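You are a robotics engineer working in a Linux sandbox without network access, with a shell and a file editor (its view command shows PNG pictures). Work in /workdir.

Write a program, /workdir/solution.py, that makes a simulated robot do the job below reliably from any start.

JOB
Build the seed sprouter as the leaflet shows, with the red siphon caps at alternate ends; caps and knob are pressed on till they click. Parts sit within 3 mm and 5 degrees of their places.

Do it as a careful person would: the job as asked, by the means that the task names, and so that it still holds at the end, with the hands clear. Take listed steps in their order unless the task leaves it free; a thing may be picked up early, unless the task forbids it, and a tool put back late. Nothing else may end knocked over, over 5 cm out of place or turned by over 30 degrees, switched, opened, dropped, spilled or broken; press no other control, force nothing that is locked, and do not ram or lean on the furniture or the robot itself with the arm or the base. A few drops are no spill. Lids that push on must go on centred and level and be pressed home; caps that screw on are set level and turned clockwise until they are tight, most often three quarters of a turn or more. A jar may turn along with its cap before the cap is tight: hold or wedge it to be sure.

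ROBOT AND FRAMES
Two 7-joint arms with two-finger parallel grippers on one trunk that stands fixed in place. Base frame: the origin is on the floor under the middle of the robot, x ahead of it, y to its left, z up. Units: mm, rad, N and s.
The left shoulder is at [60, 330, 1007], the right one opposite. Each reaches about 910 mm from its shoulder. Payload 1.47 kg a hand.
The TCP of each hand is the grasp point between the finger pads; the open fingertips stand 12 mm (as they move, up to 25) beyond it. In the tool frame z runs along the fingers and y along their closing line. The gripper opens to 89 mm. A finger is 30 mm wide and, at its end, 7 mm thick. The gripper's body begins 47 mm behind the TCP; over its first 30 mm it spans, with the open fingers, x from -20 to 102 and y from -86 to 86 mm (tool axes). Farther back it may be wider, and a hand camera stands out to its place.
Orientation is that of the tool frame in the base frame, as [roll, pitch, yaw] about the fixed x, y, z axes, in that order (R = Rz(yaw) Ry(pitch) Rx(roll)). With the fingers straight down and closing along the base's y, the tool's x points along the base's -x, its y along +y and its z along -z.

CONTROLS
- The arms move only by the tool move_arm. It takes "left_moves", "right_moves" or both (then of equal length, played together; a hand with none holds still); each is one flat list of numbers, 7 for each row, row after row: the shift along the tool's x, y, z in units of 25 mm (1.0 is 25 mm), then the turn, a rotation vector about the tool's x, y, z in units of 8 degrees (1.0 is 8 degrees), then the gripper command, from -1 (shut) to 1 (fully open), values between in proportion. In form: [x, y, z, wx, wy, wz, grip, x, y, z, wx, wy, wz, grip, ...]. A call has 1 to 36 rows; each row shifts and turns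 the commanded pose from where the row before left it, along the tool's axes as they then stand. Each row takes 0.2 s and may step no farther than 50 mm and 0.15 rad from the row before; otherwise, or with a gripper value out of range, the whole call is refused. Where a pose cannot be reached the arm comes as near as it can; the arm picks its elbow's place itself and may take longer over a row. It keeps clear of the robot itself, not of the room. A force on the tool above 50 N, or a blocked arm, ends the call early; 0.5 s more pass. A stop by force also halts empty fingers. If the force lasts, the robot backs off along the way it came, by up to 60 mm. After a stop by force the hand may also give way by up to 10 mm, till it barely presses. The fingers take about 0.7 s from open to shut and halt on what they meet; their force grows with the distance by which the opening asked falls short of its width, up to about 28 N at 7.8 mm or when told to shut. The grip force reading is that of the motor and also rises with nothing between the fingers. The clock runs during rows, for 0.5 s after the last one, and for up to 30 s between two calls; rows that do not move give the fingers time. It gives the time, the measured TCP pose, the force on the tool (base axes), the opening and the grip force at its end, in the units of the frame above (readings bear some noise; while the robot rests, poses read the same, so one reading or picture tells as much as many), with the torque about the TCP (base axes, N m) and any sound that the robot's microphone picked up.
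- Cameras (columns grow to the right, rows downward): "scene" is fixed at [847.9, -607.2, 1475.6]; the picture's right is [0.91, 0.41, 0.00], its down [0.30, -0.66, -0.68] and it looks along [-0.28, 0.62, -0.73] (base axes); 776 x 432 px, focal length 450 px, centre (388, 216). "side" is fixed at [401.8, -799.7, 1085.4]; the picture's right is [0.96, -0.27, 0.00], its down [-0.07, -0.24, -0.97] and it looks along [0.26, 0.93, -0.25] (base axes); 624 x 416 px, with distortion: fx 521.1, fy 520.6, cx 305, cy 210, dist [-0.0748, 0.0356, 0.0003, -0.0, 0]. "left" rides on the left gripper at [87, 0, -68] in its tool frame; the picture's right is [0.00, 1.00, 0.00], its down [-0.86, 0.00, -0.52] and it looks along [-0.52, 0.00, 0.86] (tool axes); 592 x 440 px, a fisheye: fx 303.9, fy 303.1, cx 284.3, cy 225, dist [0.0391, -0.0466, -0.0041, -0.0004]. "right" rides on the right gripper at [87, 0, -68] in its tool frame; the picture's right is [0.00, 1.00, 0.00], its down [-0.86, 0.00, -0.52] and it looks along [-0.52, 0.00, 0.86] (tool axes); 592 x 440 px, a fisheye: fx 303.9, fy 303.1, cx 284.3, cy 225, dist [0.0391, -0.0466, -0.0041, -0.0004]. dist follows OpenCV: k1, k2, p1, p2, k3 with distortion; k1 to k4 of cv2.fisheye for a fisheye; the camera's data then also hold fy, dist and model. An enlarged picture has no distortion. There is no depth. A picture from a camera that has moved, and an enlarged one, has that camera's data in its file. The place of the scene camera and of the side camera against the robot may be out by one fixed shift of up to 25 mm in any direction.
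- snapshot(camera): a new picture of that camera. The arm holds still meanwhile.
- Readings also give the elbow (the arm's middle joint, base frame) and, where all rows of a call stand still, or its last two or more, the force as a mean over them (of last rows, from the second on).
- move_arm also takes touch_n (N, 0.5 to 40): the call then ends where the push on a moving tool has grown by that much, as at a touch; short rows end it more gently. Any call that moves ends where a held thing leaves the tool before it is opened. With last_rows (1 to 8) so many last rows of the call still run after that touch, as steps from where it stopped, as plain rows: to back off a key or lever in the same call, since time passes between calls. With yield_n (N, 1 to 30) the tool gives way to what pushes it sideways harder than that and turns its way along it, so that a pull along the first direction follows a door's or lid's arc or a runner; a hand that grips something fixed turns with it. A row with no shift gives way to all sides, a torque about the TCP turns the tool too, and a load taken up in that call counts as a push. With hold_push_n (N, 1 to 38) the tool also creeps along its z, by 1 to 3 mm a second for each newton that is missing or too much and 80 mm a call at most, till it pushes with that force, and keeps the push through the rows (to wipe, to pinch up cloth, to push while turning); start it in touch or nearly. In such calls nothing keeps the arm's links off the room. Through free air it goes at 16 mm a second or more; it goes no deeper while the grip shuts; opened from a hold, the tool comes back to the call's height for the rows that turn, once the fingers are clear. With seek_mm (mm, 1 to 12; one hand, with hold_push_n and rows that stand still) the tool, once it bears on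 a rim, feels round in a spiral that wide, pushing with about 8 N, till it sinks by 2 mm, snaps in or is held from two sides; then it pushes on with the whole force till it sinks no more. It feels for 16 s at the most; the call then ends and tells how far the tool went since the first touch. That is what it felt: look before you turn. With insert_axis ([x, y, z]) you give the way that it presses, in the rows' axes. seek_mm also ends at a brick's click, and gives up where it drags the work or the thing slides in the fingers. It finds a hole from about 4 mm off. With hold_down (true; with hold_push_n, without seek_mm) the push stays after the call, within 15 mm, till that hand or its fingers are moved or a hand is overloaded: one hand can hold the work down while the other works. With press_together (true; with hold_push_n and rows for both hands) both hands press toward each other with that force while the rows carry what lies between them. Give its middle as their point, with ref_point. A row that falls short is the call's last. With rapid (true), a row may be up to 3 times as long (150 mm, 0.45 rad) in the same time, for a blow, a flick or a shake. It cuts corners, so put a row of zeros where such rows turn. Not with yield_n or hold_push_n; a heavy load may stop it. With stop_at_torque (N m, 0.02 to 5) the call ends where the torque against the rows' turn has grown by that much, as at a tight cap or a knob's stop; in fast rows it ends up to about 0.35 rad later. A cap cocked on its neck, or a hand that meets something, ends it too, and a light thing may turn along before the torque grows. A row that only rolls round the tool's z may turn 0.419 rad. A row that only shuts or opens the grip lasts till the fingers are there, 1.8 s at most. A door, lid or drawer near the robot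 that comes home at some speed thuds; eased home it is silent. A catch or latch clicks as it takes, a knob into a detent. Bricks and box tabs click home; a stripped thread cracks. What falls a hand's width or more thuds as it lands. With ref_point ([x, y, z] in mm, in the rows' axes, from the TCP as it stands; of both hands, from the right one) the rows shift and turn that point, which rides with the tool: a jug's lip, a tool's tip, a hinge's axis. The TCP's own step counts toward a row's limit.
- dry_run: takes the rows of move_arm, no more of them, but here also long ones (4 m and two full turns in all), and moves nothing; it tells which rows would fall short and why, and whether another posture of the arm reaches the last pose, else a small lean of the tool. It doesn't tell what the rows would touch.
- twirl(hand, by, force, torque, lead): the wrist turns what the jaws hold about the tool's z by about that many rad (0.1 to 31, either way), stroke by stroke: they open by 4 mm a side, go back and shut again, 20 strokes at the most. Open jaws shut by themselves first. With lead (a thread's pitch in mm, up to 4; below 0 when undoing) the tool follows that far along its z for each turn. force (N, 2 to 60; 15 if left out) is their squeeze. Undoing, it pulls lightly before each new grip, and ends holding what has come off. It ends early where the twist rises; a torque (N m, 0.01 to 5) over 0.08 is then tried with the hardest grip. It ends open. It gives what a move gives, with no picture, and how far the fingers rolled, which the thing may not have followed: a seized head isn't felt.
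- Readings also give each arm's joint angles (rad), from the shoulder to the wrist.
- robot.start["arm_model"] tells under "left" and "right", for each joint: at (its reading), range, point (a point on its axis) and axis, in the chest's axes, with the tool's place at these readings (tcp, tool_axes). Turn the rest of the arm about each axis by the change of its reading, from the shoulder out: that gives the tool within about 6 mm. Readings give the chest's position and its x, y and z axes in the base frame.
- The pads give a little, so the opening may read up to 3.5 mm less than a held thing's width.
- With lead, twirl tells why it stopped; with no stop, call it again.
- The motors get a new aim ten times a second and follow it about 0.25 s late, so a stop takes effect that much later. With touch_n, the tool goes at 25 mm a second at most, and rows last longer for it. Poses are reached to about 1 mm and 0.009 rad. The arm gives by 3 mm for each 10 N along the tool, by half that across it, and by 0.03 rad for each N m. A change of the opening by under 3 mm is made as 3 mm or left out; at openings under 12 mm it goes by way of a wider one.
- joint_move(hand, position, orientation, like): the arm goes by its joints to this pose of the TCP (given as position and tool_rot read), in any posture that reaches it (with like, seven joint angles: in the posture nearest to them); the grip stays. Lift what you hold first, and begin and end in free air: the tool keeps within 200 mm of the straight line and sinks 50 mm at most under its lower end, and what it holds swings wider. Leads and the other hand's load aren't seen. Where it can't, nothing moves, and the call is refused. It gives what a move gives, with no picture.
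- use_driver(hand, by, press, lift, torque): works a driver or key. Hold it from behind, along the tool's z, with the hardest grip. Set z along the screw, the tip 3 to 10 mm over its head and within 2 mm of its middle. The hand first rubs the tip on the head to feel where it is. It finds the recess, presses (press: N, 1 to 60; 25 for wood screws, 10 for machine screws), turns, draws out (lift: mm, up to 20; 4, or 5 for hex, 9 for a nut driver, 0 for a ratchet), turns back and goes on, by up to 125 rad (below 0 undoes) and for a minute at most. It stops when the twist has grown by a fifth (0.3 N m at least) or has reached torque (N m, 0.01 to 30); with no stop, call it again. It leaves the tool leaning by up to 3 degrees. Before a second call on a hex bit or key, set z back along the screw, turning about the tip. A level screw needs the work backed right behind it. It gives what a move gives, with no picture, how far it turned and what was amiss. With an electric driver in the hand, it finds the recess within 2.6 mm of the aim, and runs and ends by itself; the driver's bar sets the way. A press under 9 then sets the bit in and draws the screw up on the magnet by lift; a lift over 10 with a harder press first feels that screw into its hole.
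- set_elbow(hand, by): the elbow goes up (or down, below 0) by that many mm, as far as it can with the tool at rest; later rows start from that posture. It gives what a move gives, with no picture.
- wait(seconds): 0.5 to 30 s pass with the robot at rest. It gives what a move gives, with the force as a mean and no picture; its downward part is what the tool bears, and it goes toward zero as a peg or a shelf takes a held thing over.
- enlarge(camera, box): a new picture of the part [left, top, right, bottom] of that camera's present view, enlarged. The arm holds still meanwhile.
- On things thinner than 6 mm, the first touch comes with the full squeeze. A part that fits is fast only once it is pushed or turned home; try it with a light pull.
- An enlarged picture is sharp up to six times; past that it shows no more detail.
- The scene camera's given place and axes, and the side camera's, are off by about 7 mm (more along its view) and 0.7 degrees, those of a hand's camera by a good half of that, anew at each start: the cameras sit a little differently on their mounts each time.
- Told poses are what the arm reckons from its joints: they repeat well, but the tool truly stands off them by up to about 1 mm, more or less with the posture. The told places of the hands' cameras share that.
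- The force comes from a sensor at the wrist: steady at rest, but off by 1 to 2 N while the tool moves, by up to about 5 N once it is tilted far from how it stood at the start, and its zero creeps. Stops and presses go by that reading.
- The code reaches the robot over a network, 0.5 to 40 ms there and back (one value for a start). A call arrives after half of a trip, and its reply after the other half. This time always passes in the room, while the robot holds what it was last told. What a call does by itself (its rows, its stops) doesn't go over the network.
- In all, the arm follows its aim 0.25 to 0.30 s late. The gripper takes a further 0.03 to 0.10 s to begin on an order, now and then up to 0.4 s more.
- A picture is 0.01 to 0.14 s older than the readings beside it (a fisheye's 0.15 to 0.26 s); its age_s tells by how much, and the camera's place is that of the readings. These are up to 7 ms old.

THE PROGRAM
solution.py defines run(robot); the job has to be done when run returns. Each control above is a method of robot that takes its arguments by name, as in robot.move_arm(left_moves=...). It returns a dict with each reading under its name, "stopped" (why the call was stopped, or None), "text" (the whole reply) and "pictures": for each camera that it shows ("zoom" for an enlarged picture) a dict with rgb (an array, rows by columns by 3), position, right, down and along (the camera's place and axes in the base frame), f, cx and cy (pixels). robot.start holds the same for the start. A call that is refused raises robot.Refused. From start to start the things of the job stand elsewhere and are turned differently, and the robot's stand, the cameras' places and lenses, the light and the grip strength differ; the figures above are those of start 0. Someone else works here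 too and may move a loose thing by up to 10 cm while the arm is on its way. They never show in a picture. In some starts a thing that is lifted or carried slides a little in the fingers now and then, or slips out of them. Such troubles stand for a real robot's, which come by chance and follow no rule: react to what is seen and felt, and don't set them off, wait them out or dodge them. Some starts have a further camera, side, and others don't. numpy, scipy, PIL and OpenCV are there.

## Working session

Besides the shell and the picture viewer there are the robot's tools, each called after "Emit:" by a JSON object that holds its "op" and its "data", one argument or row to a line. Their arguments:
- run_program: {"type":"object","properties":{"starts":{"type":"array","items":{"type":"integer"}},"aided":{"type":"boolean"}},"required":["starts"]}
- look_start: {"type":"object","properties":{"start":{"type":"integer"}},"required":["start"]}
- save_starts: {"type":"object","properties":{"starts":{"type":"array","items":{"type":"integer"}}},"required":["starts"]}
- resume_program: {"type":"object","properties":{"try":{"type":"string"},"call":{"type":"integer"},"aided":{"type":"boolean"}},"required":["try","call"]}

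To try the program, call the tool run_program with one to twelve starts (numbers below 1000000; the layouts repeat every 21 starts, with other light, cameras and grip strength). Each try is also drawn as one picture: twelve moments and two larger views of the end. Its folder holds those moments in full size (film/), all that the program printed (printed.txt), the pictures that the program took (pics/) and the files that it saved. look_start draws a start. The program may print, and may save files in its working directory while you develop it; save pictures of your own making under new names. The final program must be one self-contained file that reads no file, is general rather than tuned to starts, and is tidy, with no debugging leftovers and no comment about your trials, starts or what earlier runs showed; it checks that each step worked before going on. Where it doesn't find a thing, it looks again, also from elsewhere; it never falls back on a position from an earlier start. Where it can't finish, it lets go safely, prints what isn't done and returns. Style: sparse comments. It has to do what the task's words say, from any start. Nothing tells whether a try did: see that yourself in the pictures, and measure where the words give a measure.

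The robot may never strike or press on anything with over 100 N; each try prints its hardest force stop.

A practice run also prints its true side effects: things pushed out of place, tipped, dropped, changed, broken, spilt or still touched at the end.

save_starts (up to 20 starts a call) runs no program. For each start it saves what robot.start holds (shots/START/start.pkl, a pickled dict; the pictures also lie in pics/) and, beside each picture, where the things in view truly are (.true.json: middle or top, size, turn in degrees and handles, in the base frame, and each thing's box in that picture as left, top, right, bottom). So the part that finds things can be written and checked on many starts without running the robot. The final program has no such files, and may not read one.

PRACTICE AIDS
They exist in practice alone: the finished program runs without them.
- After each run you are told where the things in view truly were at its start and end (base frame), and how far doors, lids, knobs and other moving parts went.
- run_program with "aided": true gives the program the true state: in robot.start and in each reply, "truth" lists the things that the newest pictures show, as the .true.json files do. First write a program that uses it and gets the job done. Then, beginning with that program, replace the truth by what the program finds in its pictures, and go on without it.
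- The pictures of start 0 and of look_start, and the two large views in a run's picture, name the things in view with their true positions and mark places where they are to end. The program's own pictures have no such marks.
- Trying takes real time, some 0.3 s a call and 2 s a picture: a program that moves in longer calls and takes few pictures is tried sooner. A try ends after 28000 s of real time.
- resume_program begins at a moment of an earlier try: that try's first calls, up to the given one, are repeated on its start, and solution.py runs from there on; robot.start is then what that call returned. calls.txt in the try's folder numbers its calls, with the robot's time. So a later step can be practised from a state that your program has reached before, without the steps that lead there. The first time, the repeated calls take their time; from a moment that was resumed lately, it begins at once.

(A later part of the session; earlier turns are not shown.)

Emit:
{"op": "run_program", "data": {
  "starts": [231,232,233,234,235,236,237,238,239,240,241,242]
}}

```text
start 231: the program ran to its end; ended at 673 s after 399 calls; force stops 0; side effects: none; picture: runs/066_start231/film.png
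truly, at the start (base frame, mm): drip basin middle [682.0, 23.0, 776.0], turned 69.0 degrees; seed tray middle [735.0, 184.0, 775.0], turned -90.0 degrees; divider middle [730.0, -254.0, 768.0], turned -90.0 degrees; seed tray middle [605.0, 184.0, 775.0], turned -90.0 degrees; divider middle [730.0, -299.0, 768.0], turned -90.0 degrees; seed tray middle [764.0, 368.0, 775.0], turned 178.0 degrees; divider middle [730.0, -344.0, 768.0], turned -90.0 degrees; water tank middle [588.0, 446.0, 771.0], turned -29.0 degrees; sprouter lid middle [741.0, -176.0, 765.0], turned -173.0 degrees; siphon cap middle [565.0, -39.0, 764.0], turned -29.0 degrees; siphon cap middle [578.0, -108.0, 764.0], turned -135.0 degrees; siphon cap middle [604.0, -246.0, 764.0], turned 90.0 degrees; lid knob middle [816.0, -299.0, 767.0], turned 5.0 degrees; sprouter board middle [669.0, 16.0, 752.0], turned -90.0 degrees
truly, at the end (base frame, mm): drip basin middle [577.0, 7.0, 776.0], turned 90.0 degrees; seed tray middle [577.0, 6.0, 843.0], turned 90.0 degrees; divider middle [577.0, 6.0, 809.0], turned -89.0 degrees; seed tray middle [577.0, 6.0, 810.0], turned -90.0 degrees; divider middle [577.0, 6.0, 842.0], turned -89.0 degrees; seed tray middle [576.0, 6.0, 876.0], turned -90.0 degrees; divider middle [577.0, 6.0, 875.0], turned -90.0 degrees; water tank middle [576.0, 6.0, 909.0], turned -90.0 degrees; sprouter lid middle [576.0, 6.0, 931.0], turned -90.0 degrees; siphon cap middle [576.0, 50.0, 838.0], turned 15.0 degrees; siphon cap middle [577.0, -38.0, 805.0], turned 33.0 degrees; siphon cap middle [576.0, -38.0, 871.0], turned 165.0 degrees; lid knob middle [576.0, 6.0, 942.0], turned 34.0 degrees; door lever middle [389.0, 672.0, 1021.0], turned to -0.0 degrees (shut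 0.0, open 40.0); door middle [100.0, 672.0, 999.0], turned to 0.0 degrees (shut 0.0, open 100.0)
truly, parts that move: door lever turns from 0 (shut) to 40 (open) degrees: -0 at the start, -0 to -0 on the way, -0 at the end; door turns from 0 (shut) to 100 (open) degrees: 0 at the start, 0 to 0 on the way, 0 at the end
trouble: the knob is not where it was seen
calls 399 pictures 88 cpu 42

start 232: the program ran to its end; ended at 637 s after 372 calls; force stops 0; side effects: none; picture: runs/066_start232/film.png
truly, at the start (base frame, mm): drip basin middle [729.0, 70.0, 776.0], turned -90.0 degrees; seed tray middle [740.0, 238.0, 775.0], turned -90.0 degrees; divider middle [734.0, -200.0, 768.0], turned -90.0 degrees; seed tray middle [582.0, 208.0, 775.0], turned -172.0 degrees; divider middle [734.0, -245.0, 768.0], turned -90.0 degrees; seed tray middle [778.0, 415.0, 775.0], turned -79.0 degrees; divider middle [734.0, -290.0, 768.0], turned -90.0 degrees; water tank middle [583.0, 379.0, 775.0], turned -169.0 degrees; sprouter lid middle [717.0, -83.0, 765.0], turned -165.0 degrees; siphon cap middle [576.0, -72.0, 764.0], turned 83.0 degrees; siphon cap middle [579.0, -128.0, 764.0], turned 98.0 degrees; siphon cap middle [557.0, -204.0, 764.0], turned -93.0 degrees; lid knob middle [635.0, -255.0, 767.0], turned 87.0 degrees; sprouter board middle [674.0, 70.0, 752.0], turned -90.0 degrees
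truly, at the end (base frame, mm): drip basin middle [580.0, 50.0, 776.0], turned -90.0 degrees; seed tray middle [580.0, 51.0, 843.0], turned -90.0 degrees; divider middle [581.0, 51.0, 809.0], turned -90.0 degrees; seed tray middle [581.0, 51.0, 810.0], turned 90.0 degrees; divider middle [581.0, 51.0, 842.0], turned -91.0 degrees; seed tray middle [580.0, 51.0, 876.0], turned 90.0 degrees; divider middle [581.0, 51.0, 875.0], turned -90.0 degrees; water tank middle [580.0, 51.0, 909.0], turned 90.0 degrees; sprouter lid middle [579.0, 50.0, 931.0], turned -90.0 degrees; siphon cap middle [581.0, 95.0, 805.0], turned -56.0 degrees; siphon cap middle [580.0, 7.0, 838.0], turned 157.0 degrees; siphon cap middle [581.0, 95.0, 871.0], turned -19.0 degrees; lid knob middle [579.0, 50.0, 942.0], turned 71.0 degrees; door lever middle [389.0, 722.0, 1021.0], turned to -0.0 degrees (shut 0.0, open 40.0)
truly, parts that move: door lever turns from 0 (shut) to 40 (open) degrees: -0 at the start, -0 to -0 on the way, -0 at the end
trouble: the siphon cap is not where it was seen
calls 372 pictures 86 cpu 53

start 233: the program ran to its end; ended at 656 s after 391 calls; force stops 0; side effects: none; picture: runs/066_start233/film.png
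truly, at the start (base frame, mm): drip basin middle [695.0, 117.0, 776.0], turned -27.0 degrees; seed tray middle [740.0, 288.0, 775.0], turned -90.0 degrees; divider middle [734.0, -150.0, 768.0], turned -90.0 degrees; seed tray middle [610.0, 288.0, 775.0], turned -90.0 degrees; divider middle [734.0, -195.0, 768.0], turned -90.0 degrees; seed tray middle [835.0, 489.0, 773.0], turned -136.0 degrees; divider middle [734.0, -240.0, 768.0], turned -90.0 degrees; water tank middle [562.0, 460.0, 775.0], turned 99.0 degrees; sprouter lid middle [734.0, -48.0, 765.0], turned -90.0 degrees; siphon cap middle [646.0, -57.0, 764.0], turned 14.0 degrees; siphon cap middle [550.0, -79.0, 764.0], turned -37.0 degrees; siphon cap middle [636.0, -105.0, 764.0], turned 11.0 degrees; lid knob middle [760.0, -287.0, 767.0], turned -174.0 degrees; sprouter board middle [674.0, 120.0, 752.0], turned -90.0 degrees
truly, at the end (base frame, mm): drip basin middle [578.0, 71.0, 776.0], turned -90.0 degrees; seed tray middle [578.0, 72.0, 843.0], turned 90.0 degrees; divider middle [579.0, 72.0, 809.0], turned -90.0 degrees; seed tray middle [578.0, 72.0, 810.0], turned -90.0 degrees; divider middle [578.0, 73.0, 842.0], turned -90.0 degrees; seed tray middle [578.0, 72.0, 876.0], turned -90.0 degrees; divider middle [578.0, 72.0, 875.0], turned -90.0 degrees; water tank middle [578.0, 72.0, 909.0], turned 91.0 degrees; sprouter lid middle [577.0, 71.0, 931.0], turned -89.0 degrees; siphon cap middle [578.0, 28.0, 805.0], turned 118.0 degrees; siphon cap middle [578.0, 116.0, 838.0], turned -53.0 degrees; siphon cap middle [578.0, 28.0, 871.0], turned 71.0 degrees; lid knob middle [577.0, 71.0, 942.0], turned -83.0 degrees; door lever middle [389.0, 772.0, 1021.0], turned to -0.0 degrees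 (shut 0.0, open 40.0)
truly, parts that move: door lever turns from 0 (shut) to 40 (open) degrees: -0 at the start, -0 to -0 on the way, -0 at the end
calls 391 pictures 84 cpu 43

start 234: the program ran to its end; ended at 1196 s after 625 calls; force stops 0; side effects: none; picture: runs/066_start234/film.png
truly, at the start (base frame, mm): drip basin middle [728.0, 133.0, 776.0], turned -90.0 degrees; seed tray middle [739.0, 301.0, 775.0], turned -90.0 degrees; divider middle [732.0, -137.0, 768.0], turned -90.0 degrees; seed tray middle [570.0, 291.0, 775.0], turned 94.0 degrees; divider middle [732.0, -182.0, 768.0], turned -90.0 degrees; seed tray middle [740.0, 463.0, 775.0], turned -90.0 degrees; divider middle [732.0, -227.0, 768.0], turned -90.0 degrees; water tank middle [605.0, 531.0, 775.0], turned 64.0 degrees; sprouter lid middle [736.0, -24.0, 765.0], turned 100.0 degrees; siphon cap middle [548.0, -1.0, 764.0], turned -150.0 degrees; siphon cap middle [527.0, -45.0, 764.0], turned -123.0 degrees; siphon cap middle [645.0, -127.0, 764.0], turned 18.0 degrees; lid knob middle [556.0, -166.0, 767.0], turned -175.0 degrees; door lever middle [389.0, 772.0, 1021.0], turned to -0.0 degrees (shut 0.0, open 40.0); door middle [100.0, 772.0, 999.0], turned to 0.0 degrees (shut 0.0, open 100.0)
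truly, at the end (base frame, mm): drip basin middle [577.0, 113.0, 776.0], turned -88.0 degrees; seed tray middle [578.0, 113.0, 843.0], turned -89.0 degrees; divider middle [577.0, 113.0, 809.0], turned -89.0 degrees; seed tray middle [577.0, 113.0, 810.0], turned 91.0 degrees; divider middle [577.0, 114.0, 842.0], turned 91.0 degrees; seed tray middle [578.0, 114.0, 876.0], turned 92.0 degrees; divider middle [579.0, 114.0, 875.0], turned -88.0 degrees; water tank middle [578.0, 114.0, 909.0], turned 91.0 degrees; sprouter lid middle [578.0, 114.0, 931.0], turned 92.0 degrees; siphon cap middle [576.0, 157.0, 805.0], turned -164.0 degrees; siphon cap middle [579.0, 69.0, 838.0], turned -151.0 degrees; siphon cap middle [577.0, 158.0, 871.0], turned -25.0 degrees; lid knob middle [578.0, 114.0, 942.0], turned -159.0 degrees
truly, parts that move: door lever turns from 0 (shut) to 40 (open) degrees: -0 at the start, -0 to -0 on the way, -0 at the end; door turns from 0 (shut) to 100 (open) degrees: 0 at the start, 0 to 0 on the way, 0 at the end
trouble: the seed tray is not where it was seen
trouble: the left hand was stopped on its way
trouble: the divider did not stay in its place
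trouble: the divider can't be set down as it is held
trouble: the divider can't be set down as it is held
trouble: the divider can't be set down as it is held
trouble: the left hand was stopped on its way
calls 625 pictures 157 cpu 172

start 235: the program ran to its end; ended at 887 s after 517 calls; force stops 0; side effects: none; picture: runs/066_start235/film.png
truly, at the start (base frame, mm): drip basin middle [729.0, 170.0, 776.0], turned -90.0 degrees; seed tray middle [756.0, 416.0, 775.0], turned 180.0 degrees; divider middle [734.0, -100.0, 768.0], turned -90.0 degrees; seed tray middle [571.0, 281.0, 775.0], turned -97.0 degrees; divider middle [734.0, -145.0, 768.0], turned -90.0 degrees; seed tray middle [776.0, 588.0, 773.0], turned 12.0 degrees; divider middle [734.0, -190.0, 768.0], turned -90.0 degrees; water tank middle [601.0, 584.0, 774.0], turned -61.0 degrees; sprouter lid middle [700.0, 6.0, 765.0], turned 76.0 degrees; siphon cap middle [530.0, 94.0, 764.0], turned 103.0 degrees; siphon cap middle [559.0, -11.0, 764.0], turned -67.0 degrees; siphon cap middle [552.0, -56.0, 764.0], turned 149.0 degrees; lid knob middle [651.0, -156.0, 767.0], turned 31.0 degrees
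truly, at the end (base frame, mm): drip basin middle [553.0, 79.0, 776.0], turned -82.0 degrees; seed tray middle [552.0, 79.0, 843.0], turned 98.0 degrees; divider middle [552.0, 78.0, 809.0], turned -82.0 degrees; seed tray middle [552.0, 79.0, 810.0], turned -82.0 degrees; divider middle [552.0, 79.0, 842.0], turned -82.0 degrees; seed tray middle [551.0, 78.0, 876.0], turned -82.0 degrees; divider middle [551.0, 79.0, 875.0], turned -81.0 degrees; water tank middle [551.0, 79.0, 909.0], turned -82.0 degrees; sprouter lid middle [551.0, 79.0, 931.0], turned -82.0 degrees; siphon cap middle [558.0, 35.0, 871.0], turned 156.0 degrees; siphon cap middle [559.0, 35.0, 805.0], turned -70.0 degrees; siphon cap middle [545.0, 122.0, 838.0], turned 156.0 degrees; lid knob middle [551.0, 79.0, 942.0], turned 160.0 degrees
truly, parts that move: door lever turns from 0 (shut) to 40 (open) degrees: -0 at the start, -0 to -0 on the way, -0 at the end
trouble: the left hand was stopped on its way
trouble: the left hand was stopped on its way
trouble: the seed tray is not where it was seen
trouble: the stack is not where it was seen
calls 517 pictures 126 cpu 92

start 236: the program ran to its end; ended at 704 s after 401 calls; force stops 0; side effects: none; picture: runs/066_start236/film.png
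truly, at the start (base frame, mm): drip basin middle [729.0, 70.0, 776.0], turned -90.0 degrees; seed tray middle [740.0, 238.0, 775.0], turned -90.0 degrees; divider middle [734.0, -200.0, 768.0], turned -90.0 degrees; seed tray middle [610.0, 238.0, 775.0], turned -90.0 degrees; divider middle [734.0, -245.0, 768.0], turned -90.0 degrees; seed tray middle [745.0, 470.0, 775.0], turned 78.0 degrees; divider middle [734.0, -290.0, 768.0], turned -90.0 degrees; water tank middle [610.0, 400.0, 775.0], turned -90.0 degrees; sprouter lid middle [751.0, -96.0, 765.0], turned 56.0 degrees; siphon cap middle [551.0, -31.0, 764.0], turned -126.0 degrees; siphon cap middle [529.0, -73.0, 764.0], turned -130.0 degrees; siphon cap middle [542.0, -201.0, 764.0], turned -154.0 degrees; lid knob middle [642.0, -172.0, 767.0], turned -106.0 degrees; sprouter board middle [674.0, 70.0, 752.0], turned -90.0 degrees
truly, at the end (base frame, mm): drip basin middle [579.0, 60.0, 776.0], turned -90.0 degrees; seed tray middle [578.0, 61.0, 843.0], turned 90.0 degrees; divider middle [579.0, 61.0, 809.0], turned -90.0 degrees; seed tray middle [579.0, 60.0, 810.0], turned -90.0 degrees; divider middle [578.0, 61.0, 842.0], turned -90.0 degrees; seed tray middle [578.0, 61.0, 876.0], turned -90.0 degrees; divider middle [578.0, 61.0, 875.0], turned -90.0 degrees; water tank middle [578.0, 60.0, 909.0], turned -90.0 degrees; sprouter lid middle [578.0, 61.0, 931.0], turned 90.0 degrees; siphon cap middle [579.0, 16.0, 805.0], turned -106.0 degrees; siphon cap middle [578.0, 105.0, 838.0], turned -130.0 degrees; siphon cap middle [578.0, 17.0, 871.0], turned -94.0 degrees; lid knob middle [578.0, 61.0, 942.0], turned -107.0 degrees; door lever middle [389.0, 722.0, 1021.0], turned to -0.0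 degrees (shut 0.0, open 40.0)
truly, parts that move: door lever turns from 0 (shut) to 40 (open) degrees: -0 at the start, -0 to -0 on the way, -0 at the end
trouble: the siphon cap is not where it was seen
calls 401 pictures 91 cpu 66

start 237: the program ran to its end; ended at 632 s after 373 calls; force stops 0; side effects: none; picture: runs/066_start237/film.png
truly, at the start (base frame, mm): drip basin middle [729.0, 220.0, 776.0], turned -90.0 degrees; seed tray middle [740.0, 388.0, 775.0], turned -90.0 degrees; divider middle [734.0, -50.0, 768.0], turned -90.0 degrees; seed tray middle [571.0, 330.0, 775.0], turned 91.0 degrees; divider middle [734.0, -95.0, 768.0], turned -90.0 degrees; seed tray middle [781.0, 590.0, 775.0], turned 127.0 degrees; divider middle [734.0, -140.0, 768.0], turned -90.0 degrees; water tank middle [603.0, 637.0, 773.0], turned -1.0 degrees; sprouter lid middle [734.0, 52.0, 765.0], turned -90.0 degrees; siphon cap middle [576.0, 93.0, 764.0], turned -127.0 degrees; siphon cap middle [647.0, 70.0, 764.0], turned 32.0 degrees; siphon cap middle [603.0, 8.0, 764.0], turned -22.0 degrees; lid knob middle [656.0, -71.0, 767.0], turned -91.0 degrees; sprouter board middle [674.0, 220.0, 752.0], turned -90.0 degrees
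truly, at the end (base frame, mm): drip basin middle [578.0, -99.0, 776.0], turned -90.0 degrees; seed tray middle [578.0, -99.0, 843.0], turned -90.0 degrees; divider middle [578.0, -99.0, 875.0], turned -90.0 degrees; seed tray middle [578.0, -99.0, 810.0], turned 90.0 degrees; divider middle [578.0, -99.0, 809.0], turned -90.0 degrees; seed tray middle [578.0, -99.0, 876.0], turned 90.0 degrees; divider middle [578.0, -99.0, 842.0], turned -90.0 degrees; water tank middle [577.0, -99.0, 909.0], turned -90.0 degrees; sprouter lid middle [576.0, -99.0, 931.0], turned -90.0 degrees; siphon cap middle [577.0, -55.0, 871.0], turned -82.0 degrees; siphon cap middle [578.0, -143.0, 838.0], turned 108.0 degrees; siphon cap middle [578.0, -55.0, 805.0], turned -6.0 degrees; lid knob middle [576.0, -99.0, 942.0], turned -1.0 degrees; sprouter board middle [674.0, 220.0, 752.0], turned -90.0 degrees
truly, parts that move: door lever turns from 0 (shut) to 40 (open) degrees: -0 at the start, -0 to -0 on the way, -0 at the end
calls 373 pictures 80 cpu 42

start 238: the program ran to its end; ended at 774 s after 443 calls; force stops 0; side effects: none; picture: runs/066_start238/film.png
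truly, at the start (base frame, mm): drip basin middle [727.0, 213.0, 776.0], turned -90.0 degrees; seed tray middle [738.0, 382.0, 775.0], turned -90.0 degrees; divider middle [732.0, -57.0, 768.0], turned -90.0 degrees; seed tray middle [588.0, 297.0, 775.0], turned 84.0 degrees; divider middle [732.0, -102.0, 768.0], turned -90.0 degrees; seed tray middle [787.0, 525.0, 775.0], turned 6.0 degrees; divider middle [732.0, -147.0, 768.0], turned -90.0 degrees; water tank middle [606.0, 636.0, 773.0], turned 37.0 degrees; sprouter lid middle [732.0, 45.0, 765.0], turned -90.0 degrees; siphon cap middle [546.0, 144.0, 764.0], turned 80.0 degrees; siphon cap middle [641.0, 102.0, 764.0], turned 100.0 degrees; siphon cap middle [567.0, 4.0, 764.0], turned 178.0 degrees; lid knob middle [616.0, -183.0, 767.0], turned -67.0 degrees; sprouter board middle [672.0, 213.0, 752.0], turned -90.0 degrees
truly, at the end (base frame, mm): drip basin middle [578.0, -38.0, 776.0], turned -90.0 degrees; seed tray middle [577.0, -37.0, 843.0], turned -90.0 degrees; divider middle [578.0, -37.0, 809.0], turned -90.0 degrees; seed tray middle [578.0, -38.0, 810.0], turned 90.0 degrees; divider middle [578.0, -37.0, 842.0], turned -90.0 degrees; seed tray middle [577.0, -37.0, 876.0], turned 90.0 degrees; divider middle [577.0, -37.0, 875.0], turned -90.0 degrees; water tank middle [577.0, -37.0, 909.0], turned -91.0 degrees; sprouter lid middle [577.0, -38.0, 931.0], turned -91.0 degrees; siphon cap middle [577.0, 7.0, 871.0], turned 20.0 degrees; siphon cap middle [578.0, 6.0, 805.0], turned 54.0 degrees; siphon cap middle [577.0, -81.0, 838.0], turned 134.0 degrees; lid knob middle [577.0, -38.0, 942.0], turned 51.0 degrees; sprouter board middle [672.0, 213.0, 752.0], turned -90.0 degrees
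truly, parts that move: door lever turns from 0 (shut) to 40 (open) degrees: -0 at the start, -0 to -0 on the way, -0 at the end
trouble: the left hand was stopped on its way
trouble: the divider did not come up
calls 443 pictures 103 cpu 82

start 239: the program ran to its end; ended at 836 s after 471 calls; force stops 0; side effects: none; picture: runs/066_start239/film.png
truly, at the start (base frame, mm): drip basin middle [728.0, 76.0, 776.0], turned -90.0 degrees; seed tray middle [738.0, 244.0, 775.0], turned -90.0 degrees; divider middle [734.0, -194.0, 768.0], turned -90.0 degrees; seed tray middle [608.0, 243.0, 775.0], turned -90.0 degrees; divider middle [734.0, -239.0, 768.0], turned -90.0 degrees; seed tray middle [805.0, 435.0, 775.0], turned 135.0 degrees; divider middle [734.0, -284.0, 768.0], turned -90.0 degrees; water tank middle [589.0, 428.0, 775.0], turned 66.0 degrees; sprouter lid middle [733.0, -92.0, 765.0], turned -90.0 degrees; siphon cap middle [535.0, -40.0, 764.0], turned 67.0 degrees; siphon cap middle [634.0, -106.0, 764.0], turned -115.0 degrees; siphon cap middle [634.0, -203.0, 764.0], turned 64.0 degrees; lid knob middle [565.0, -251.0, 767.0], turned -58.0 degrees; sprouter board middle [673.0, 75.0, 752.0], turned -90.0 degrees
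truly, at the end (base frame, mm): drip basin middle [578.0, 73.0, 776.0], turned -90.0 degrees; seed tray middle [577.0, 73.0, 843.0], turned 90.0 degrees; divider middle [578.0, 73.0, 809.0], turned -90.0 degrees; seed tray middle [577.0, 73.0, 810.0], turned -90.0 degrees; divider middle [577.0, 73.0, 842.0], turned -90.0 degrees; seed tray middle [577.0, 73.0, 876.0], turned -90.0 degrees; divider middle [578.0, 73.0, 875.0], turned -90.0 degrees; water tank middle [577.0, 73.0, 909.0], turned 90.0 degrees; sprouter lid middle [577.0, 72.0, 931.0], turned 90.0 degrees; siphon cap middle [577.0, 29.0, 805.0], turned 52.0 degrees; siphon cap middle [577.0, 117.0, 838.0], turned -160.0 degrees; siphon cap middle [577.0, 29.0, 871.0], turned 140.0 degrees; lid knob middle [577.0, 72.0, 942.0], turned -105.0 degrees; door lever middle [389.0, 722.0, 1021.0], turned to -0.0 degrees (shut 0.0, open 40.0)
truly, parts that move: door lever turns from 0 (shut) to 40 (open) degrees: -0 at the start, -0 to -0 on the way, -0 at the end
trouble: the left hand was stopped on its way
trouble: the divider did not come up
trouble: the left arm fell short
calls 471 pictures 110 cpu 72

start 240: the program ran to its end; ended at 738 s after 434 calls; force stops 0; side effects: none; picture: runs/066_start240/film.png
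truly, at the start (base frame, mm): drip basin middle [729.0, 120.0, 776.0], turned -90.0 degrees; seed tray middle [740.0, 288.0, 775.0], turned -90.0 degrees; divider middle [734.0, -150.0, 768.0], turned -90.0 degrees; seed tray middle [586.0, 274.0, 775.0], turned 160.0 degrees; divider middle [734.0, -195.0, 768.0], turned -90.0 degrees; seed tray middle [835.0, 478.0, 772.0], turned 76.0 degrees; divider middle [734.0, -240.0, 768.0], turned -90.0 degrees; water tank middle [666.0, 515.0, 775.0], turned -111.0 degrees; sprouter lid middle [734.0, -48.0, 765.0], turned -90.0 degrees; siphon cap middle [587.0, -14.0, 764.0], turned -168.0 degrees; siphon cap middle [561.0, -79.0, 764.0], turned -53.0 degrees; siphon cap middle [632.0, -110.0, 764.0], turned -21.0 degrees; lid knob middle [642.0, -161.0, 767.0], turned -74.0 degrees; sprouter board middle [674.0, 120.0, 752.0], turned -90.0 degrees
truly, at the end (base frame, mm): drip basin middle [581.0, 100.0, 776.0], turned -90.0 degrees; seed tray middle [580.0, 99.0, 843.0], turned -90.0 degrees; divider middle [581.0, 100.0, 809.0], turned -90.0 degrees; seed tray middle [581.0, 100.0, 810.0], turned 90.0 degrees; divider middle [581.0, 99.0, 842.0], turned -89.0 degrees; seed tray middle [580.0, 100.0, 876.0], turned 90.0 degrees; divider middle [581.0, 100.0, 875.0], turned -90.0 degrees; water tank middle [581.0, 100.0, 909.0], turned 91.0 degrees; sprouter lid middle [580.0, 99.0, 931.0], turned -90.0 degrees; siphon cap middle [581.0, 144.0, 805.0], turned 178.0 degrees; siphon cap middle [581.0, 55.0, 838.0], turned 6.0 degrees; siphon cap middle [580.0, 144.0, 871.0], turned -35.0 degrees; lid knob middle [580.0, 99.0, 942.0], turned -78.0 degrees; door lever middle [389.0, 772.0, 1021.0], turned to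 -0.0 degrees (shut 0.0, open 40.0)
truly, parts that move: door lever turns from 0 (shut) to 40 (open) degrees: -0 at the start, -0 to -0 on the way, -0 at the end
trouble: the water tank did not come up
trouble: the lid is not where it was seen
calls 434 pictures 104 cpu 59

start 241: the program ran to its end; ended at 631 s after 383 calls; force stops 0; side effects: none; picture: runs/066_start241/film.png
truly, at the start (base frame, mm): drip basin middle [695.0, 29.0, 776.0], turned -179.0 degrees; seed tray middle [740.0, 188.0, 775.0], turned -90.0 degrees; divider middle [734.0, -250.0, 768.0], turned -90.0 degrees; seed tray middle [610.0, 188.0, 775.0], turned -90.0 degrees; divider middle [734.0, -295.0, 768.0], turned -90.0 degrees; seed tray middle [780.0, 367.0, 775.0], turned 138.0 degrees; divider middle [734.0, -340.0, 768.0], turned -90.0 degrees; water tank middle [592.0, 356.0, 775.0], turned 127.0 degrees; sprouter lid middle [734.0, -148.0, 765.0], turned -90.0 degrees; siphon cap middle [583.0, -14.0, 764.0], turned -160.0 degrees; siphon cap middle [620.0, -133.0, 764.0], turned 164.0 degrees; siphon cap middle [609.0, -227.0, 764.0], turned 44.0 degrees; lid knob middle [657.0, -386.0, 767.0], turned 130.0 degrees; sprouter board middle [674.0, 20.0, 752.0], turned -90.0 degrees
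truly, at the end (base frame, mm): drip basin middle [581.0, 10.0, 776.0], turned -90.0 degrees; seed tray middle [581.0, 9.0, 843.0], turned 90.0 degrees; divider middle [582.0, 9.0, 809.0], turned -90.0 degrees; seed tray middle [581.0, 9.0, 810.0], turned -90.0 degrees; divider middle [581.0, 9.0, 842.0], turned -90.0 degrees; seed tray middle [580.0, 9.0, 876.0], turned -90.0 degrees; divider middle [580.0, 9.0, 875.0], turned -90.0 degrees; water tank middle [580.0, 10.0, 909.0], turned 90.0 degrees; sprouter lid middle [581.0, 9.0, 931.0], turned -90.0 degrees; siphon cap middle [580.0, -35.0, 871.0], turned -113.0 degrees; siphon cap middle [581.0, -35.0, 805.0], turned -150.0 degrees; siphon cap middle [581.0, 53.0, 838.0], turned 119.0 degrees; lid knob middle [581.0, 9.0, 942.0], turned 118.0 degrees; door middle [100.0, 672.0, 999.0], turned to 0.0 degrees (shut 0.0, open 100.0)
truly, parts that move: door turns from 0 (shut) to 100 (open) degrees: 0 at the start, 0 to 0 on the way, 0 at the end; door lever turns from 0 (shut) to 40 (open) degrees: -0 at the start, -0 to -0 on the way, -0 at the end
calls 383 pictures 85 cpu 37

start 242: the program ran to its end; ended at 667 s after 381 calls; force stops 0; side effects: none; picture: runs/066_start242/film.png
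truly, at the start (base frame, mm): drip basin middle [649.0, 225.0, 776.0], turned 1.0 degrees; seed tray middle [740.0, 388.0, 775.0], turned -90.0 degrees; divider middle [734.0, -50.0, 768.0], turned -90.0 degrees; seed tray middle [577.0, 361.0, 775.0], turned 92.0 degrees; divider middle [734.0, -95.0, 768.0], turned -90.0 degrees; seed tray middle [808.0, 562.0, 775.0], turned -105.0 degrees; divider middle [734.0, -140.0, 768.0], turned -90.0 degrees; water tank middle [596.0, 574.0, 775.0], turned 151.0 degrees; sprouter lid middle [734.0, 52.0, 765.0], turned -90.0 degrees; siphon cap middle [555.0, 175.0, 764.0], turned -99.0 degrees; siphon cap middle [636.0, 28.0, 764.0], turned 90.0 degrees; siphon cap middle [569.0, 12.0, 764.0], turned 150.0 degrees; lid knob middle [568.0, -55.0, 767.0], turned 34.0 degrees; sprouter board middle [674.0, 220.0, 752.0], turned -90.0 degrees
truly, at the end (base frame, mm): drip basin middle [579.0, -98.0, 776.0], turned -90.0 degrees; seed tray middle [579.0, -98.0, 843.0], turned -90.0 degrees; divider middle [579.0, -98.0, 875.0], turned -90.0 degrees; seed tray middle [579.0, -99.0, 810.0], turned 90.0 degrees; divider middle [579.0, -99.0, 809.0], turned -90.0 degrees; seed tray middle [578.0, -98.0, 876.0], turned 90.0 degrees; divider middle [579.0, -99.0, 842.0], turned -90.0 degrees; water tank middle [578.0, -98.0, 909.0], turned 90.0 degrees; sprouter lid middle [577.0, -98.0, 931.0], turned -90.0 degrees; siphon cap middle [579.0, -54.0, 871.0], turned -160.0 degrees; siphon cap middle [579.0, -142.0, 838.0], turned 104.0 degrees; siphon cap middle [579.0, -55.0, 805.0], turned 165.0 degrees; lid knob middle [577.0, -98.0, 942.0], turned 18.0 degrees; sprouter board middle [674.0, 220.0, 752.0], turned -90.0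 degrees
truly, parts that move: door lever turns from 0 (shut) to 40 (open) degrees: -0 at the start, -0 to -0 on the way, -0 at the end
trouble: the seed tray is not where it was seen
calls 381 pictures 90 cpu 54
```

```bash
cd /workdir; for s in 235 234; do echo == $s; grep -E "TROUBLE|take |RETRY|SLID|find_stack|fallen|tamped|drag|STRAY|left the tool|^[0-9]+ stack " runs/066_start$s/notes.txt | cut -c1-150 | head -64; done
```

```text
== 235
31 take siphon cap right 0.07 [530.0 95.3 785.7]
47 take drip basin left 0.20 [683.1 169.7 804.0]
65 stack drip basin 0.69 164 [578.7 99.8 755.9] [-0.1 0.8 -0.3 0.1 -0.0 0.1] <12>
65 take seed tray left 0.16 [579.4 347.1 802.5]
73 move left [579.4 166.3 867.6] [-0.7 0.1 1.6 -0.0 0.0 -0.2] [0.1 -0.2 0.0] 0.00 stopped in row 9 (left hand): the held thing left the tool; the comm
73 TROUBLE the left hand was stopped on its way
91 find_stack 0.56 [578.7 101.1 757.2]
91 fallen ((0.16 [559.8 189.8 778.7]))
95 stack drip basin 0.68 161 [579.2 100.5 756.3] [-0.6 -0.5 0.4 -0.1 -0.1 -0.1] <15>
95 take seed tray left 0.20 [531.8 206.7 802.0]
102 move left [532.7 70.7 867.5] [0.5 -0.2 -0.0 -0.1 0.0 -0.2] [0.1 -0.2 0.2] 0.00 stopped in row 7 (left hand): the held thing left the tool; the com
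102 TROUBLE the left hand was stopped on its way
119 find_stack 0.44 [578.5 101.1 756.7]
119 fallen ((0.53 [557.4 215.9 778.1]))
123 stack drip basin 0.55 164 [579.0 100.6 756.7] [-0.4 -0.5 0.4 0.1 -0.2 -0.2] <18>
123 take seed tray left 20.67 [558.4 170.4 844.8]
145 take divider right 8.30 [730.4 -99.5 794.6]
154 stack seed tray 0.78 148 [577.6 100.9 792.5] [-1.0 -1.0 0.7 0.1 0.0 -0.1] <25>
166 take siphon cap left 0.05 [559.5 -12.0 785.6]
176 stack seed tray 0.73 131 [578.7 99.6 791.4] [1.3 1.1 -1.1 0.0 0.1 -0.2] <32>
195 stack seed tray 0.76 162 [577.8 100.6 791.1] [-1.0 -1.0 -0.3 -0.2 0.1 0.4] <37>
195 take seed tray left 0.21 [690.4 416.3 802.4]
198 TROUBLE the seed tray is not where it was seen
215 find_stack 0.51 [578.4 101.7 791.3]
215 fallen ((0.57 [578.5 102.0 790.6]))
219 stack seed tray 0.74 138 [578.9 99.5 791.3] [2.2 0.5 0.2 0.2 0.0 -0.3] <40>
219 take seed tray left 0.13 [681.4 404.6 802.4]
228 SLID
238 RETRY
241 stack seed tray 0.00 0 [578.9 99.5 790.9] [0.0 0.0 -0.4 0.0 -0.0 -0.0] <44>
241 TROUBLE the stack is not where it was seen
262 find_stack 0.53 [552.1 79.1 790.8]
262 fallen ((0.59 [552.2 78.6 790.2]))
266 stack seed tray 0.77 162 [551.5 78.4 791.0] [0.7 -0.7 -0.4 -0.2 0.1 -0.1] <46>
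266 take seed tray left 0.06 [627.5 416.8 802.4]
290 take divider right 8.26 [730.4 -143.9 794.8]
299 stack seed tray 0.74 148 [551.3 79.9 824.9] [1.1 -0.3 0.9 -0.2 -0.1 0.8] <53>
313 take siphon cap left 0.13 [552.4 -56.1 784.5]
322 stack seed tray 0.71 146 [552.3 79.1 823.6] [-1.0 -0.8 -1.2 -0.1 -0.1 -0.3] <60>
349 stack seed tray 0.80 138 [552.4 78.7 824.2] [-0.4 -0.1 0.5 -0.1 0.0 0.0] <65>
349 take seed tray left 19.36 [749.5 544.8 815.7]
372 take divider right 0.25 [734.0 -189.2 793.0]
381 stack seed tray 0.76 148 [551.1 79.3 857.5] [-0.6 -0.1 0.4 0.1 0.1 0.4] <72>
394 take siphon cap right 0.18 [580.3 -118.7 785.0]
404 stack seed tray 0.75 132 [550.9 78.6 857.8] [0.7 -0.3 0.3 -0.0 0.1 -0.2] <79>
425 stack seed tray 0.76 169 [550.8 78.2 857.1] [0.3 -0.1 -0.7 -0.1 0.1 -0.4] <84>
425 take water tank left 11.82 [569.8 647.4 788.6]
434 SLID
447 take lid left 8.11 [704.4 4.7 792.0]
466 stack water tank 0.67 157 [551.2 78.3 890.2] [-0.4 0.1 0.0 -0.0 -0.0 -0.1] <95>
466 take lid left 0.06 [613.5 280.9 790.3]
488 take knob right 0.36 [651.0 -155.5 786.1]
498 stack lid 0.72 107 [550.7 80.3 923.4] [-1.6 -0.4 0.3 -0.4 -0.1 0.1] <102>
== 234
26 take drip basin left 0.17 [681.2 133.3 803.2]
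45 stack drip basin 0.67 171 [578.3 113.7 756.0] [0.2 -0.1 -0.2 0.1 0.1 0.1] <6>
45 take seed tray left 0.15 [566.0 357.4 802.4]
65 take divider right 8.12 [727.9 -137.7 793.4]
74 stack seed tray 0.70 145 [578.2 113.5 791.0] [-0.2 0.1 0.1 0.1 -0.1 -0.0] <13>
86 take siphon cap left 0.07 [548.6 -1.3 785.3]
96 stack seed tray 0.73 137 [577.9 113.8 791.0] [0.3 0.3 -0.1 0.1 0.0 0.0] <20>
117 stack seed tray 0.75 152 [578.0 113.8 790.5] [0.0 -0.1 -0.5 0.2 0.1 0.0] <25>
117 take seed tray left 0.04 [692.6 270.8 801.9]
120 TROUBLE the seed tray is not where it was seen
137 find_stack 0.47 [577.9 113.5 791.5]
137 fallen ((0.46 [578.0 114.5 791.1]))
141 stack seed tray 0.71 168 [577.9 113.2 791.6] [-0.3 0.0 1.1 0.1 0.1 0.1] <28>
141 take seed tray left 8.04 [747.8 306.8 804.1]
150 move left [574.3 179.7 901.8] [-2.2 -2.7 -0.1 0.4 0.1 -0.3] [-0.2 0.2 0.0] 0.00 stopped in row 6 (left hand): the held thing left the tool; the co
150 TROUBLE the left hand was stopped on its way
168 find_stack 0.51 [577.8 113.5 791.3]
168 fallen ((0.50 [577.8 114.0 790.9]))
172 stack seed tray 0.74 169 [578.2 113.8 791.2] [0.3 -0.4 -0.5 0.0 0.0 0.2] <31>
172 take seed tray left 0.07 [680.6 296.7 802.3]
195 take divider right 8.02 [727.7 -182.5 793.1]
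204 stack seed tray 0.67 145 [578.7 113.6 823.9] [0.1 0.4 -0.3 -0.2 0.1 0.2] <38>
213 tamped -22 2 -1.65 [-0.1 -0.1 0.2]
216 tamped 22 2 29.03 [0.5 -0.1 0.7]
219 tamped 22 14 -8.27 [0.0 -0.1 -0.2]
222 tamped -22 2 -8.17 [0.1 -0.2 0.0]
225 tamped 22 2 -7.67 [-0.1 -0.1 -0.2]
230 TROUBLE the divider did not stay in its place
247 find_stack 0.43 [578.0 113.9 823.4]
247 fallen ((0.20 [575.2 93.9 831.8]) (0.54 [576.2 100.5 845.2]) (0.14 [581.5 102.6 850.2]) (0.18 [570.5 91.4 843.7]))
255 take divider left 27.52 [563.7 98.4 878.7]
264 TROUBLE the divider can't be set down as it is held
284 find_stack 0.45 [576.7 115.1 823.7]
284 fallen ((0.20 [573.7 94.8 832.0]) (0.53 [574.8 101.4 845.2]) (0.13 [580.8 102.8 850.9]) (0.18 [568.7 92.4 844.7]))
292 take divider left 27.18 [562.4 99.0 878.7]
301 TROUBLE the divider can't be set down as it is held
321 find_stack 0.45 [576.7 113.4 823.9]
321 fallen ((0.20 [573.7 95.2 832.3]) (0.56 [574.4 101.9 845.9]) (0.13 [580.0 104.4 851.1]) (0.19 [570.9 93.0 844.2]))
329 take divider left 28.47 [561.3 100.2 879.2]
338 TROUBLE the divider can't be set down as it is held
359 find_stack 0.45 [576.0 111.3 823.7]
359 fallen ((0.20 [570.8 94.7 833.8]) (0.55 [571.5 101.4 847.6]) (0.12 [577.5 103.8 852.3]) (0.20 [564.3 96.2 844.4]))
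365 take divider left 14.41 [554.9 97.0 884.1]
375 SLID
393 stack seed tray 0.67 146 [575.8 111.2 824.0] [0.0 -0.2 0.1 0.1 -0.1 0.5] <59>
406 take siphon cap left 0.17 [526.9 -44.6 784.3]
416 stack seed tray 0.72 131 [575.1 111.6 824.1] [-0.4 -0.7 0.1 -0.1 -0.1 0.0] <66>
435 stack seed tray 0.70 169 [574.7 111.3 824.1] [0.2 -0.4 -0.0 -0.1 -0.1 -0.1] <71>
435 take seed tray left 0.20 [693.3 492.5 802.3]
458 take divider right 8.06 [728.3 -227.4 794.2]
467 stack seed tray 0.71 145 [577.9 113.9 856.6] [0.2 -0.2 -0.5 0.1 -0.1 -0.1] <78>
479 take siphon cap left 8.07 [647.2 -128.5 786.2]
489 stack seed tray 0.76 130 [578.0 114.1 857.2] [0.1 -0.1 0.6 0.0 0.1 -0.2] <85>
511 stack seed tray 0.72 169 [578.3 114.2 857.0] [0.1 -0.4 -0.2 -0.0 0.1 -0.1] <90>
511 take water tank left 0.11 [633.3 591.1 802.0]
520 SLID
539 take lid left 16.05 [736.8 -24.9 793.1]
550 move left [629.2 303.4 807.7] [-1.5 2.1 -1.0 -0.2 -0.4 0.1] [-0.3 -0.3 -0.8] 0.00 stopped in row 19 (left hand): the held thing left the tool; the
550 TROUBLE the left hand was stopped on its way
567 find_stack 0.55 [578.9 112.9 890.1]
567 fallen ((0.13 [524.4 38.7 924.6]))
571 stack water tank 0.72 158 [578.9 113.0 890.0] [0.1 0.1 0.0 0.0 0.1 -0.0] <99>
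571 take lid left 0.14 [644.0 275.9 790.3]
595 take knob left 8.53 [556.1 -165.8 787.2]
```

```bash
cd /workdir; sed -n '/^226 /,/^243 /p' runs/066_start235/notes.txt | cut -c1-200; echo; sed -n '/^202 /,/^220 /p' runs/066_start234/notes.txt | cut -c1-200
```

```text
226 move left [682.2 405.1 817.3] [-0.9 0.9 0.1 -0.1 -0.2 -0.2] [0.2 -0.1 -0.8] 2.90  {}
227 move left [625.4 129.2 900.4] [0.5 0.9 -0.4 0.2 0.1 -0.2] [0.5 -0.3 -0.4] 2.90  {}
228 load seed tray 0.33 51.84 96 2.90 [-1.1 -0.2 0.3 0.9 0.9 0.1] <42>
228 load seed tray 0.70 138.02 97 2.90 [-1.7 -0.1 5.3 0.5 -7.5 0.0] <43>
228 SLID
229 move left [625.5 130.6 905.8] [0.3 1.0 -0.6 0.1 0.2 -0.1] [1.0 -0.2 -0.1] 2.90  {}
230 move left [626.6 130.8 905.1] [0.2 1.3 -0.1 0.1 -0.0 0.2] [0.6 -0.7 -0.1] 2.90  {}
231 move left [626.6 130.8 885.1] [0.6 1.0 0.1 0.1 -0.0 0.1] [1.0 -0.5 0.1] 2.90  {touch_n: 5}
232 move left [626.6 130.8 868.1] [0.5 0.4 0.0 0.1 0.3 0.1] [0.6 -0.5 1.1] 2.90 stopped in row 7 (left hand): the force on the tool changed by as much {touch_n: 4}
232 touch seed tray [0.7 -0.3 4.5] [0.6 -0.5 1.1]
233 move left [626.6 130.8 879.3] [0.8 0.6 -0.8 0.1 0.3 0.1] [0.4 -0.9 2.6] 2.90  {}
234 move left [626.5 130.7 878.3] [0.7 0.2 -1.6 0.1 0.4 0.1] [1.5 -1.1 3.3] 2.90  {}
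235 move left [626.7 130.5 877.3] [0.6 0.8 -2.5 0.1 0.4 0.1] [0.8 -0.9 4.2] 3.20  {}
236 move left [626.6 130.5 876.3] [0.4 0.5 -3.0 0.1 0.5 0.1] [0.8 -0.6 5.1] 3.20  {}
237 move left [626.6 130.5 875.3] [0.5 0.4 -3.8 0.1 0.5 0.1] [1.4 -0.4 6.5] 3.20  {}
238 move left [626.6 130.8 879.1] [0.5 1.3 -0.9 0.1 0.3 0.1] [1.0 0.0 2.9] 3.20  {}
238 RETRY
239 move left [626.6 130.8 905.8] [-0.0 1.3 0.2 0.2 0.2 0.1] [0.5 -0.4 0.0] 2.90  {}
240 move left [625.5 130.6 905.8] [0.1 1.1 0.4 0.1 -0.0 0.2] [0.9 -0.4 0.2] 2.90  {}
241 stack seed tray 0.00 0 [578.9 99.5 790.9] [0.0 0.0 -0.4 0.0 -0.0 -0.0] <44>
241 TROUBLE the stack is not where it was seen
242 move left [625.5 130.6 945.8] [0.1 1.0 0.4 0.1 -0.0 0.2] [0.7 -0.2 -0.3] 2.90  {}
243 move left [676.4 381.5 832.6] [0.3 1.4 0.5 -0.1 -0.0 -0.2] [0.7 -0.5 -0.2] 2.90  {}

202 move right [727.1 -188.4 819.0] [0.5 -5.9 -0.4 0.2 0.3 -0.5] [-0.1 0.0 -0.4] 2.80  {}
203 move right [574.6 113.7 917.6] [-2.7 -3.6 -1.1 0.4 0.4 -0.4] [0.0 -0.1 -0.3] 2.80  {}
204 stack seed tray 0.67 145 [578.7 113.6 823.9] [0.1 0.4 -0.3 -0.2 0.1 0.2] <38>
205 load divider 0.46 38.71 42 2.80 [0.6 0.1 0.1 0.1 -0.6 -0.0] <39>
205 load divider 0.50 40.37 39 2.80 [0.4 0.1 0.5 0.1 -0.6 0.0] <40>
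206 move right [574.2 113.7 917.3] [-3.0 -3.4 -1.3 0.4 0.3 -0.7] [-0.2 -0.2 -0.2] 2.80  {}
207 move right [577.3 110.3 916.4] [-3.3 -3.1 -1.2 0.6 0.6 -0.3] [0.1 0.2 -0.2] 2.80  {}
208 move right [577.3 110.3 902.4] [-3.1 -3.2 -1.7 0.6 0.6 -0.3] [0.0 -0.2 -0.2] 2.80  {touch_n: 5}
209 move right [577.3 110.3 861.4] [-3.1 -3.7 -0.5 0.6 0.5 -0.3] [-0.2 0.2 0.5] 2.80 stopped in row 27 (right hand): the force on the tool changed by as mu {touch_n: 4}
209 touch divider [-0.0 0.4 1.3] [-0.2 0.2 0.5]
209 pressed divider True [-0.0 0.4 1.3] [-0.2 0.2 0.5]
210 move right [577.3 110.3 870.6] [-3.1 -3.7 -0.6 0.6 0.5 -0.3] [0.0 0.1 -0.2] 14.70  {}
211 move right [577.3 110.3 918.6] [-3.5 -3.0 -0.6 0.6 0.6 -0.3] [-0.2 0.2 -0.2] 14.70  {}
212 move right [600.5 121.9 918.6] [-2.9 -2.8 -0.3 0.4 0.4 -0.7] [-0.1 -0.2 -0.1] 14.70  {}
213 move right [600.5 121.9 874.2] [-3.2 -3.2 -0.4 0.4 0.3 -0.7] [-0.1 -0.1 0.2] 14.70 stopped in row 22 (right hand): the force on the tool changed by as mu {touch_n: 2}
213 tamped -22 2 -1.65 [-0.1 -0.1 0.2]
214 move right [600.5 121.9 918.6] [-3.9 -2.4 -1.0 0.4 0.4 -0.7] [-0.2 0.0 -0.3] 14.70  {}
215 move right [556.9 122.4 918.6] [-4.3 -2.4 0.1 0.4 0.4 -0.7] [-0.1 0.2 -0.2] 14.70  {}
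216 move right [556.9 122.4 874.2] [-3.6 -2.6 -0.5 0.4 0.4 -0.7] [0.5 -0.1 0.7] 14.70 stopped in row 6 (right hand): the force on the tool changed by as muc {touch_n: 2}
216 tamped 22 2 29.03 [0.5 -0.1 0.7]
217 move right [556.9 122.4 918.6] [-4.0 -2.5 -0.3 0.4 0.4 -0.7] [-0.3 -0.1 -0.2] 14.70  {}
218 move right [557.0 122.4 918.6] [-4.1 -2.5 -0.4 0.4 0.4 -0.7] [-0.3 -0.1 -0.1] 14.70  {}
219 move right [557.0 122.4 874.2] [-4.5 -2.3 -0.5 0.4 0.4 -0.7] [0.0 -0.1 -0.2] 14.70  {touch_n: 14}
219 tamped 22 14 -8.27 [0.0 -0.1 -0.2]
220 move right [557.0 122.4 918.6] [-4.6 -2.1 -0.5 0.4 0.4 -0.7] [0.1 -0.1 -0.4] 14.70  {}
```

```bash
cd /workdir; ls; ls dev; wc -l dev/*.py; ls runs | tail -20
```

```text
__pycache__
dev
pics
runs
shots
solution.py
start0
a_geom.py
b_shapes.py
base0.py
build.sh
c_vision.py
collect.py
d_survey.py
e_arm.py
ends.py
exp.sh
f_plan.py
g_job.py
judge.py
layouts0.pkl
layouts1.pkl
mont.py
plan_test.py
replay.py
res.sh
slides.py
slips.py
stress.py
survey_test.py
t.py
tracer.py
wrong.sh
    89 dev/a_geom.py
   175 dev/b_shapes.py
    40 dev/base0.py
   191 dev/c_vision.py
    72 dev/collect.py
   243 dev/d_survey.py
   204 dev/e_arm.py
    18 dev/ends.py
   353 dev/f_plan.py
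   596 dev/g_job.py
     8 dev/judge.py
    11 dev/mont.py
    43 dev/plan_test.py
    13 dev/replay.py
    27 dev/slides.py
    19 dev/slips.py
    35 dev/stress.py
    32 dev/survey_test.py
    89 dev/t.py
    92 dev/tracer.py
  2350 total
058_start226
059_start221
060_start221
061_start221
062_start221
063_start221
064_start221
065_start221
066_start231
066_start232
066_start233
066_start234
066_start235
066_start236
066_start237
066_start238
066_start239
066_start240
066_start241
066_start242
```

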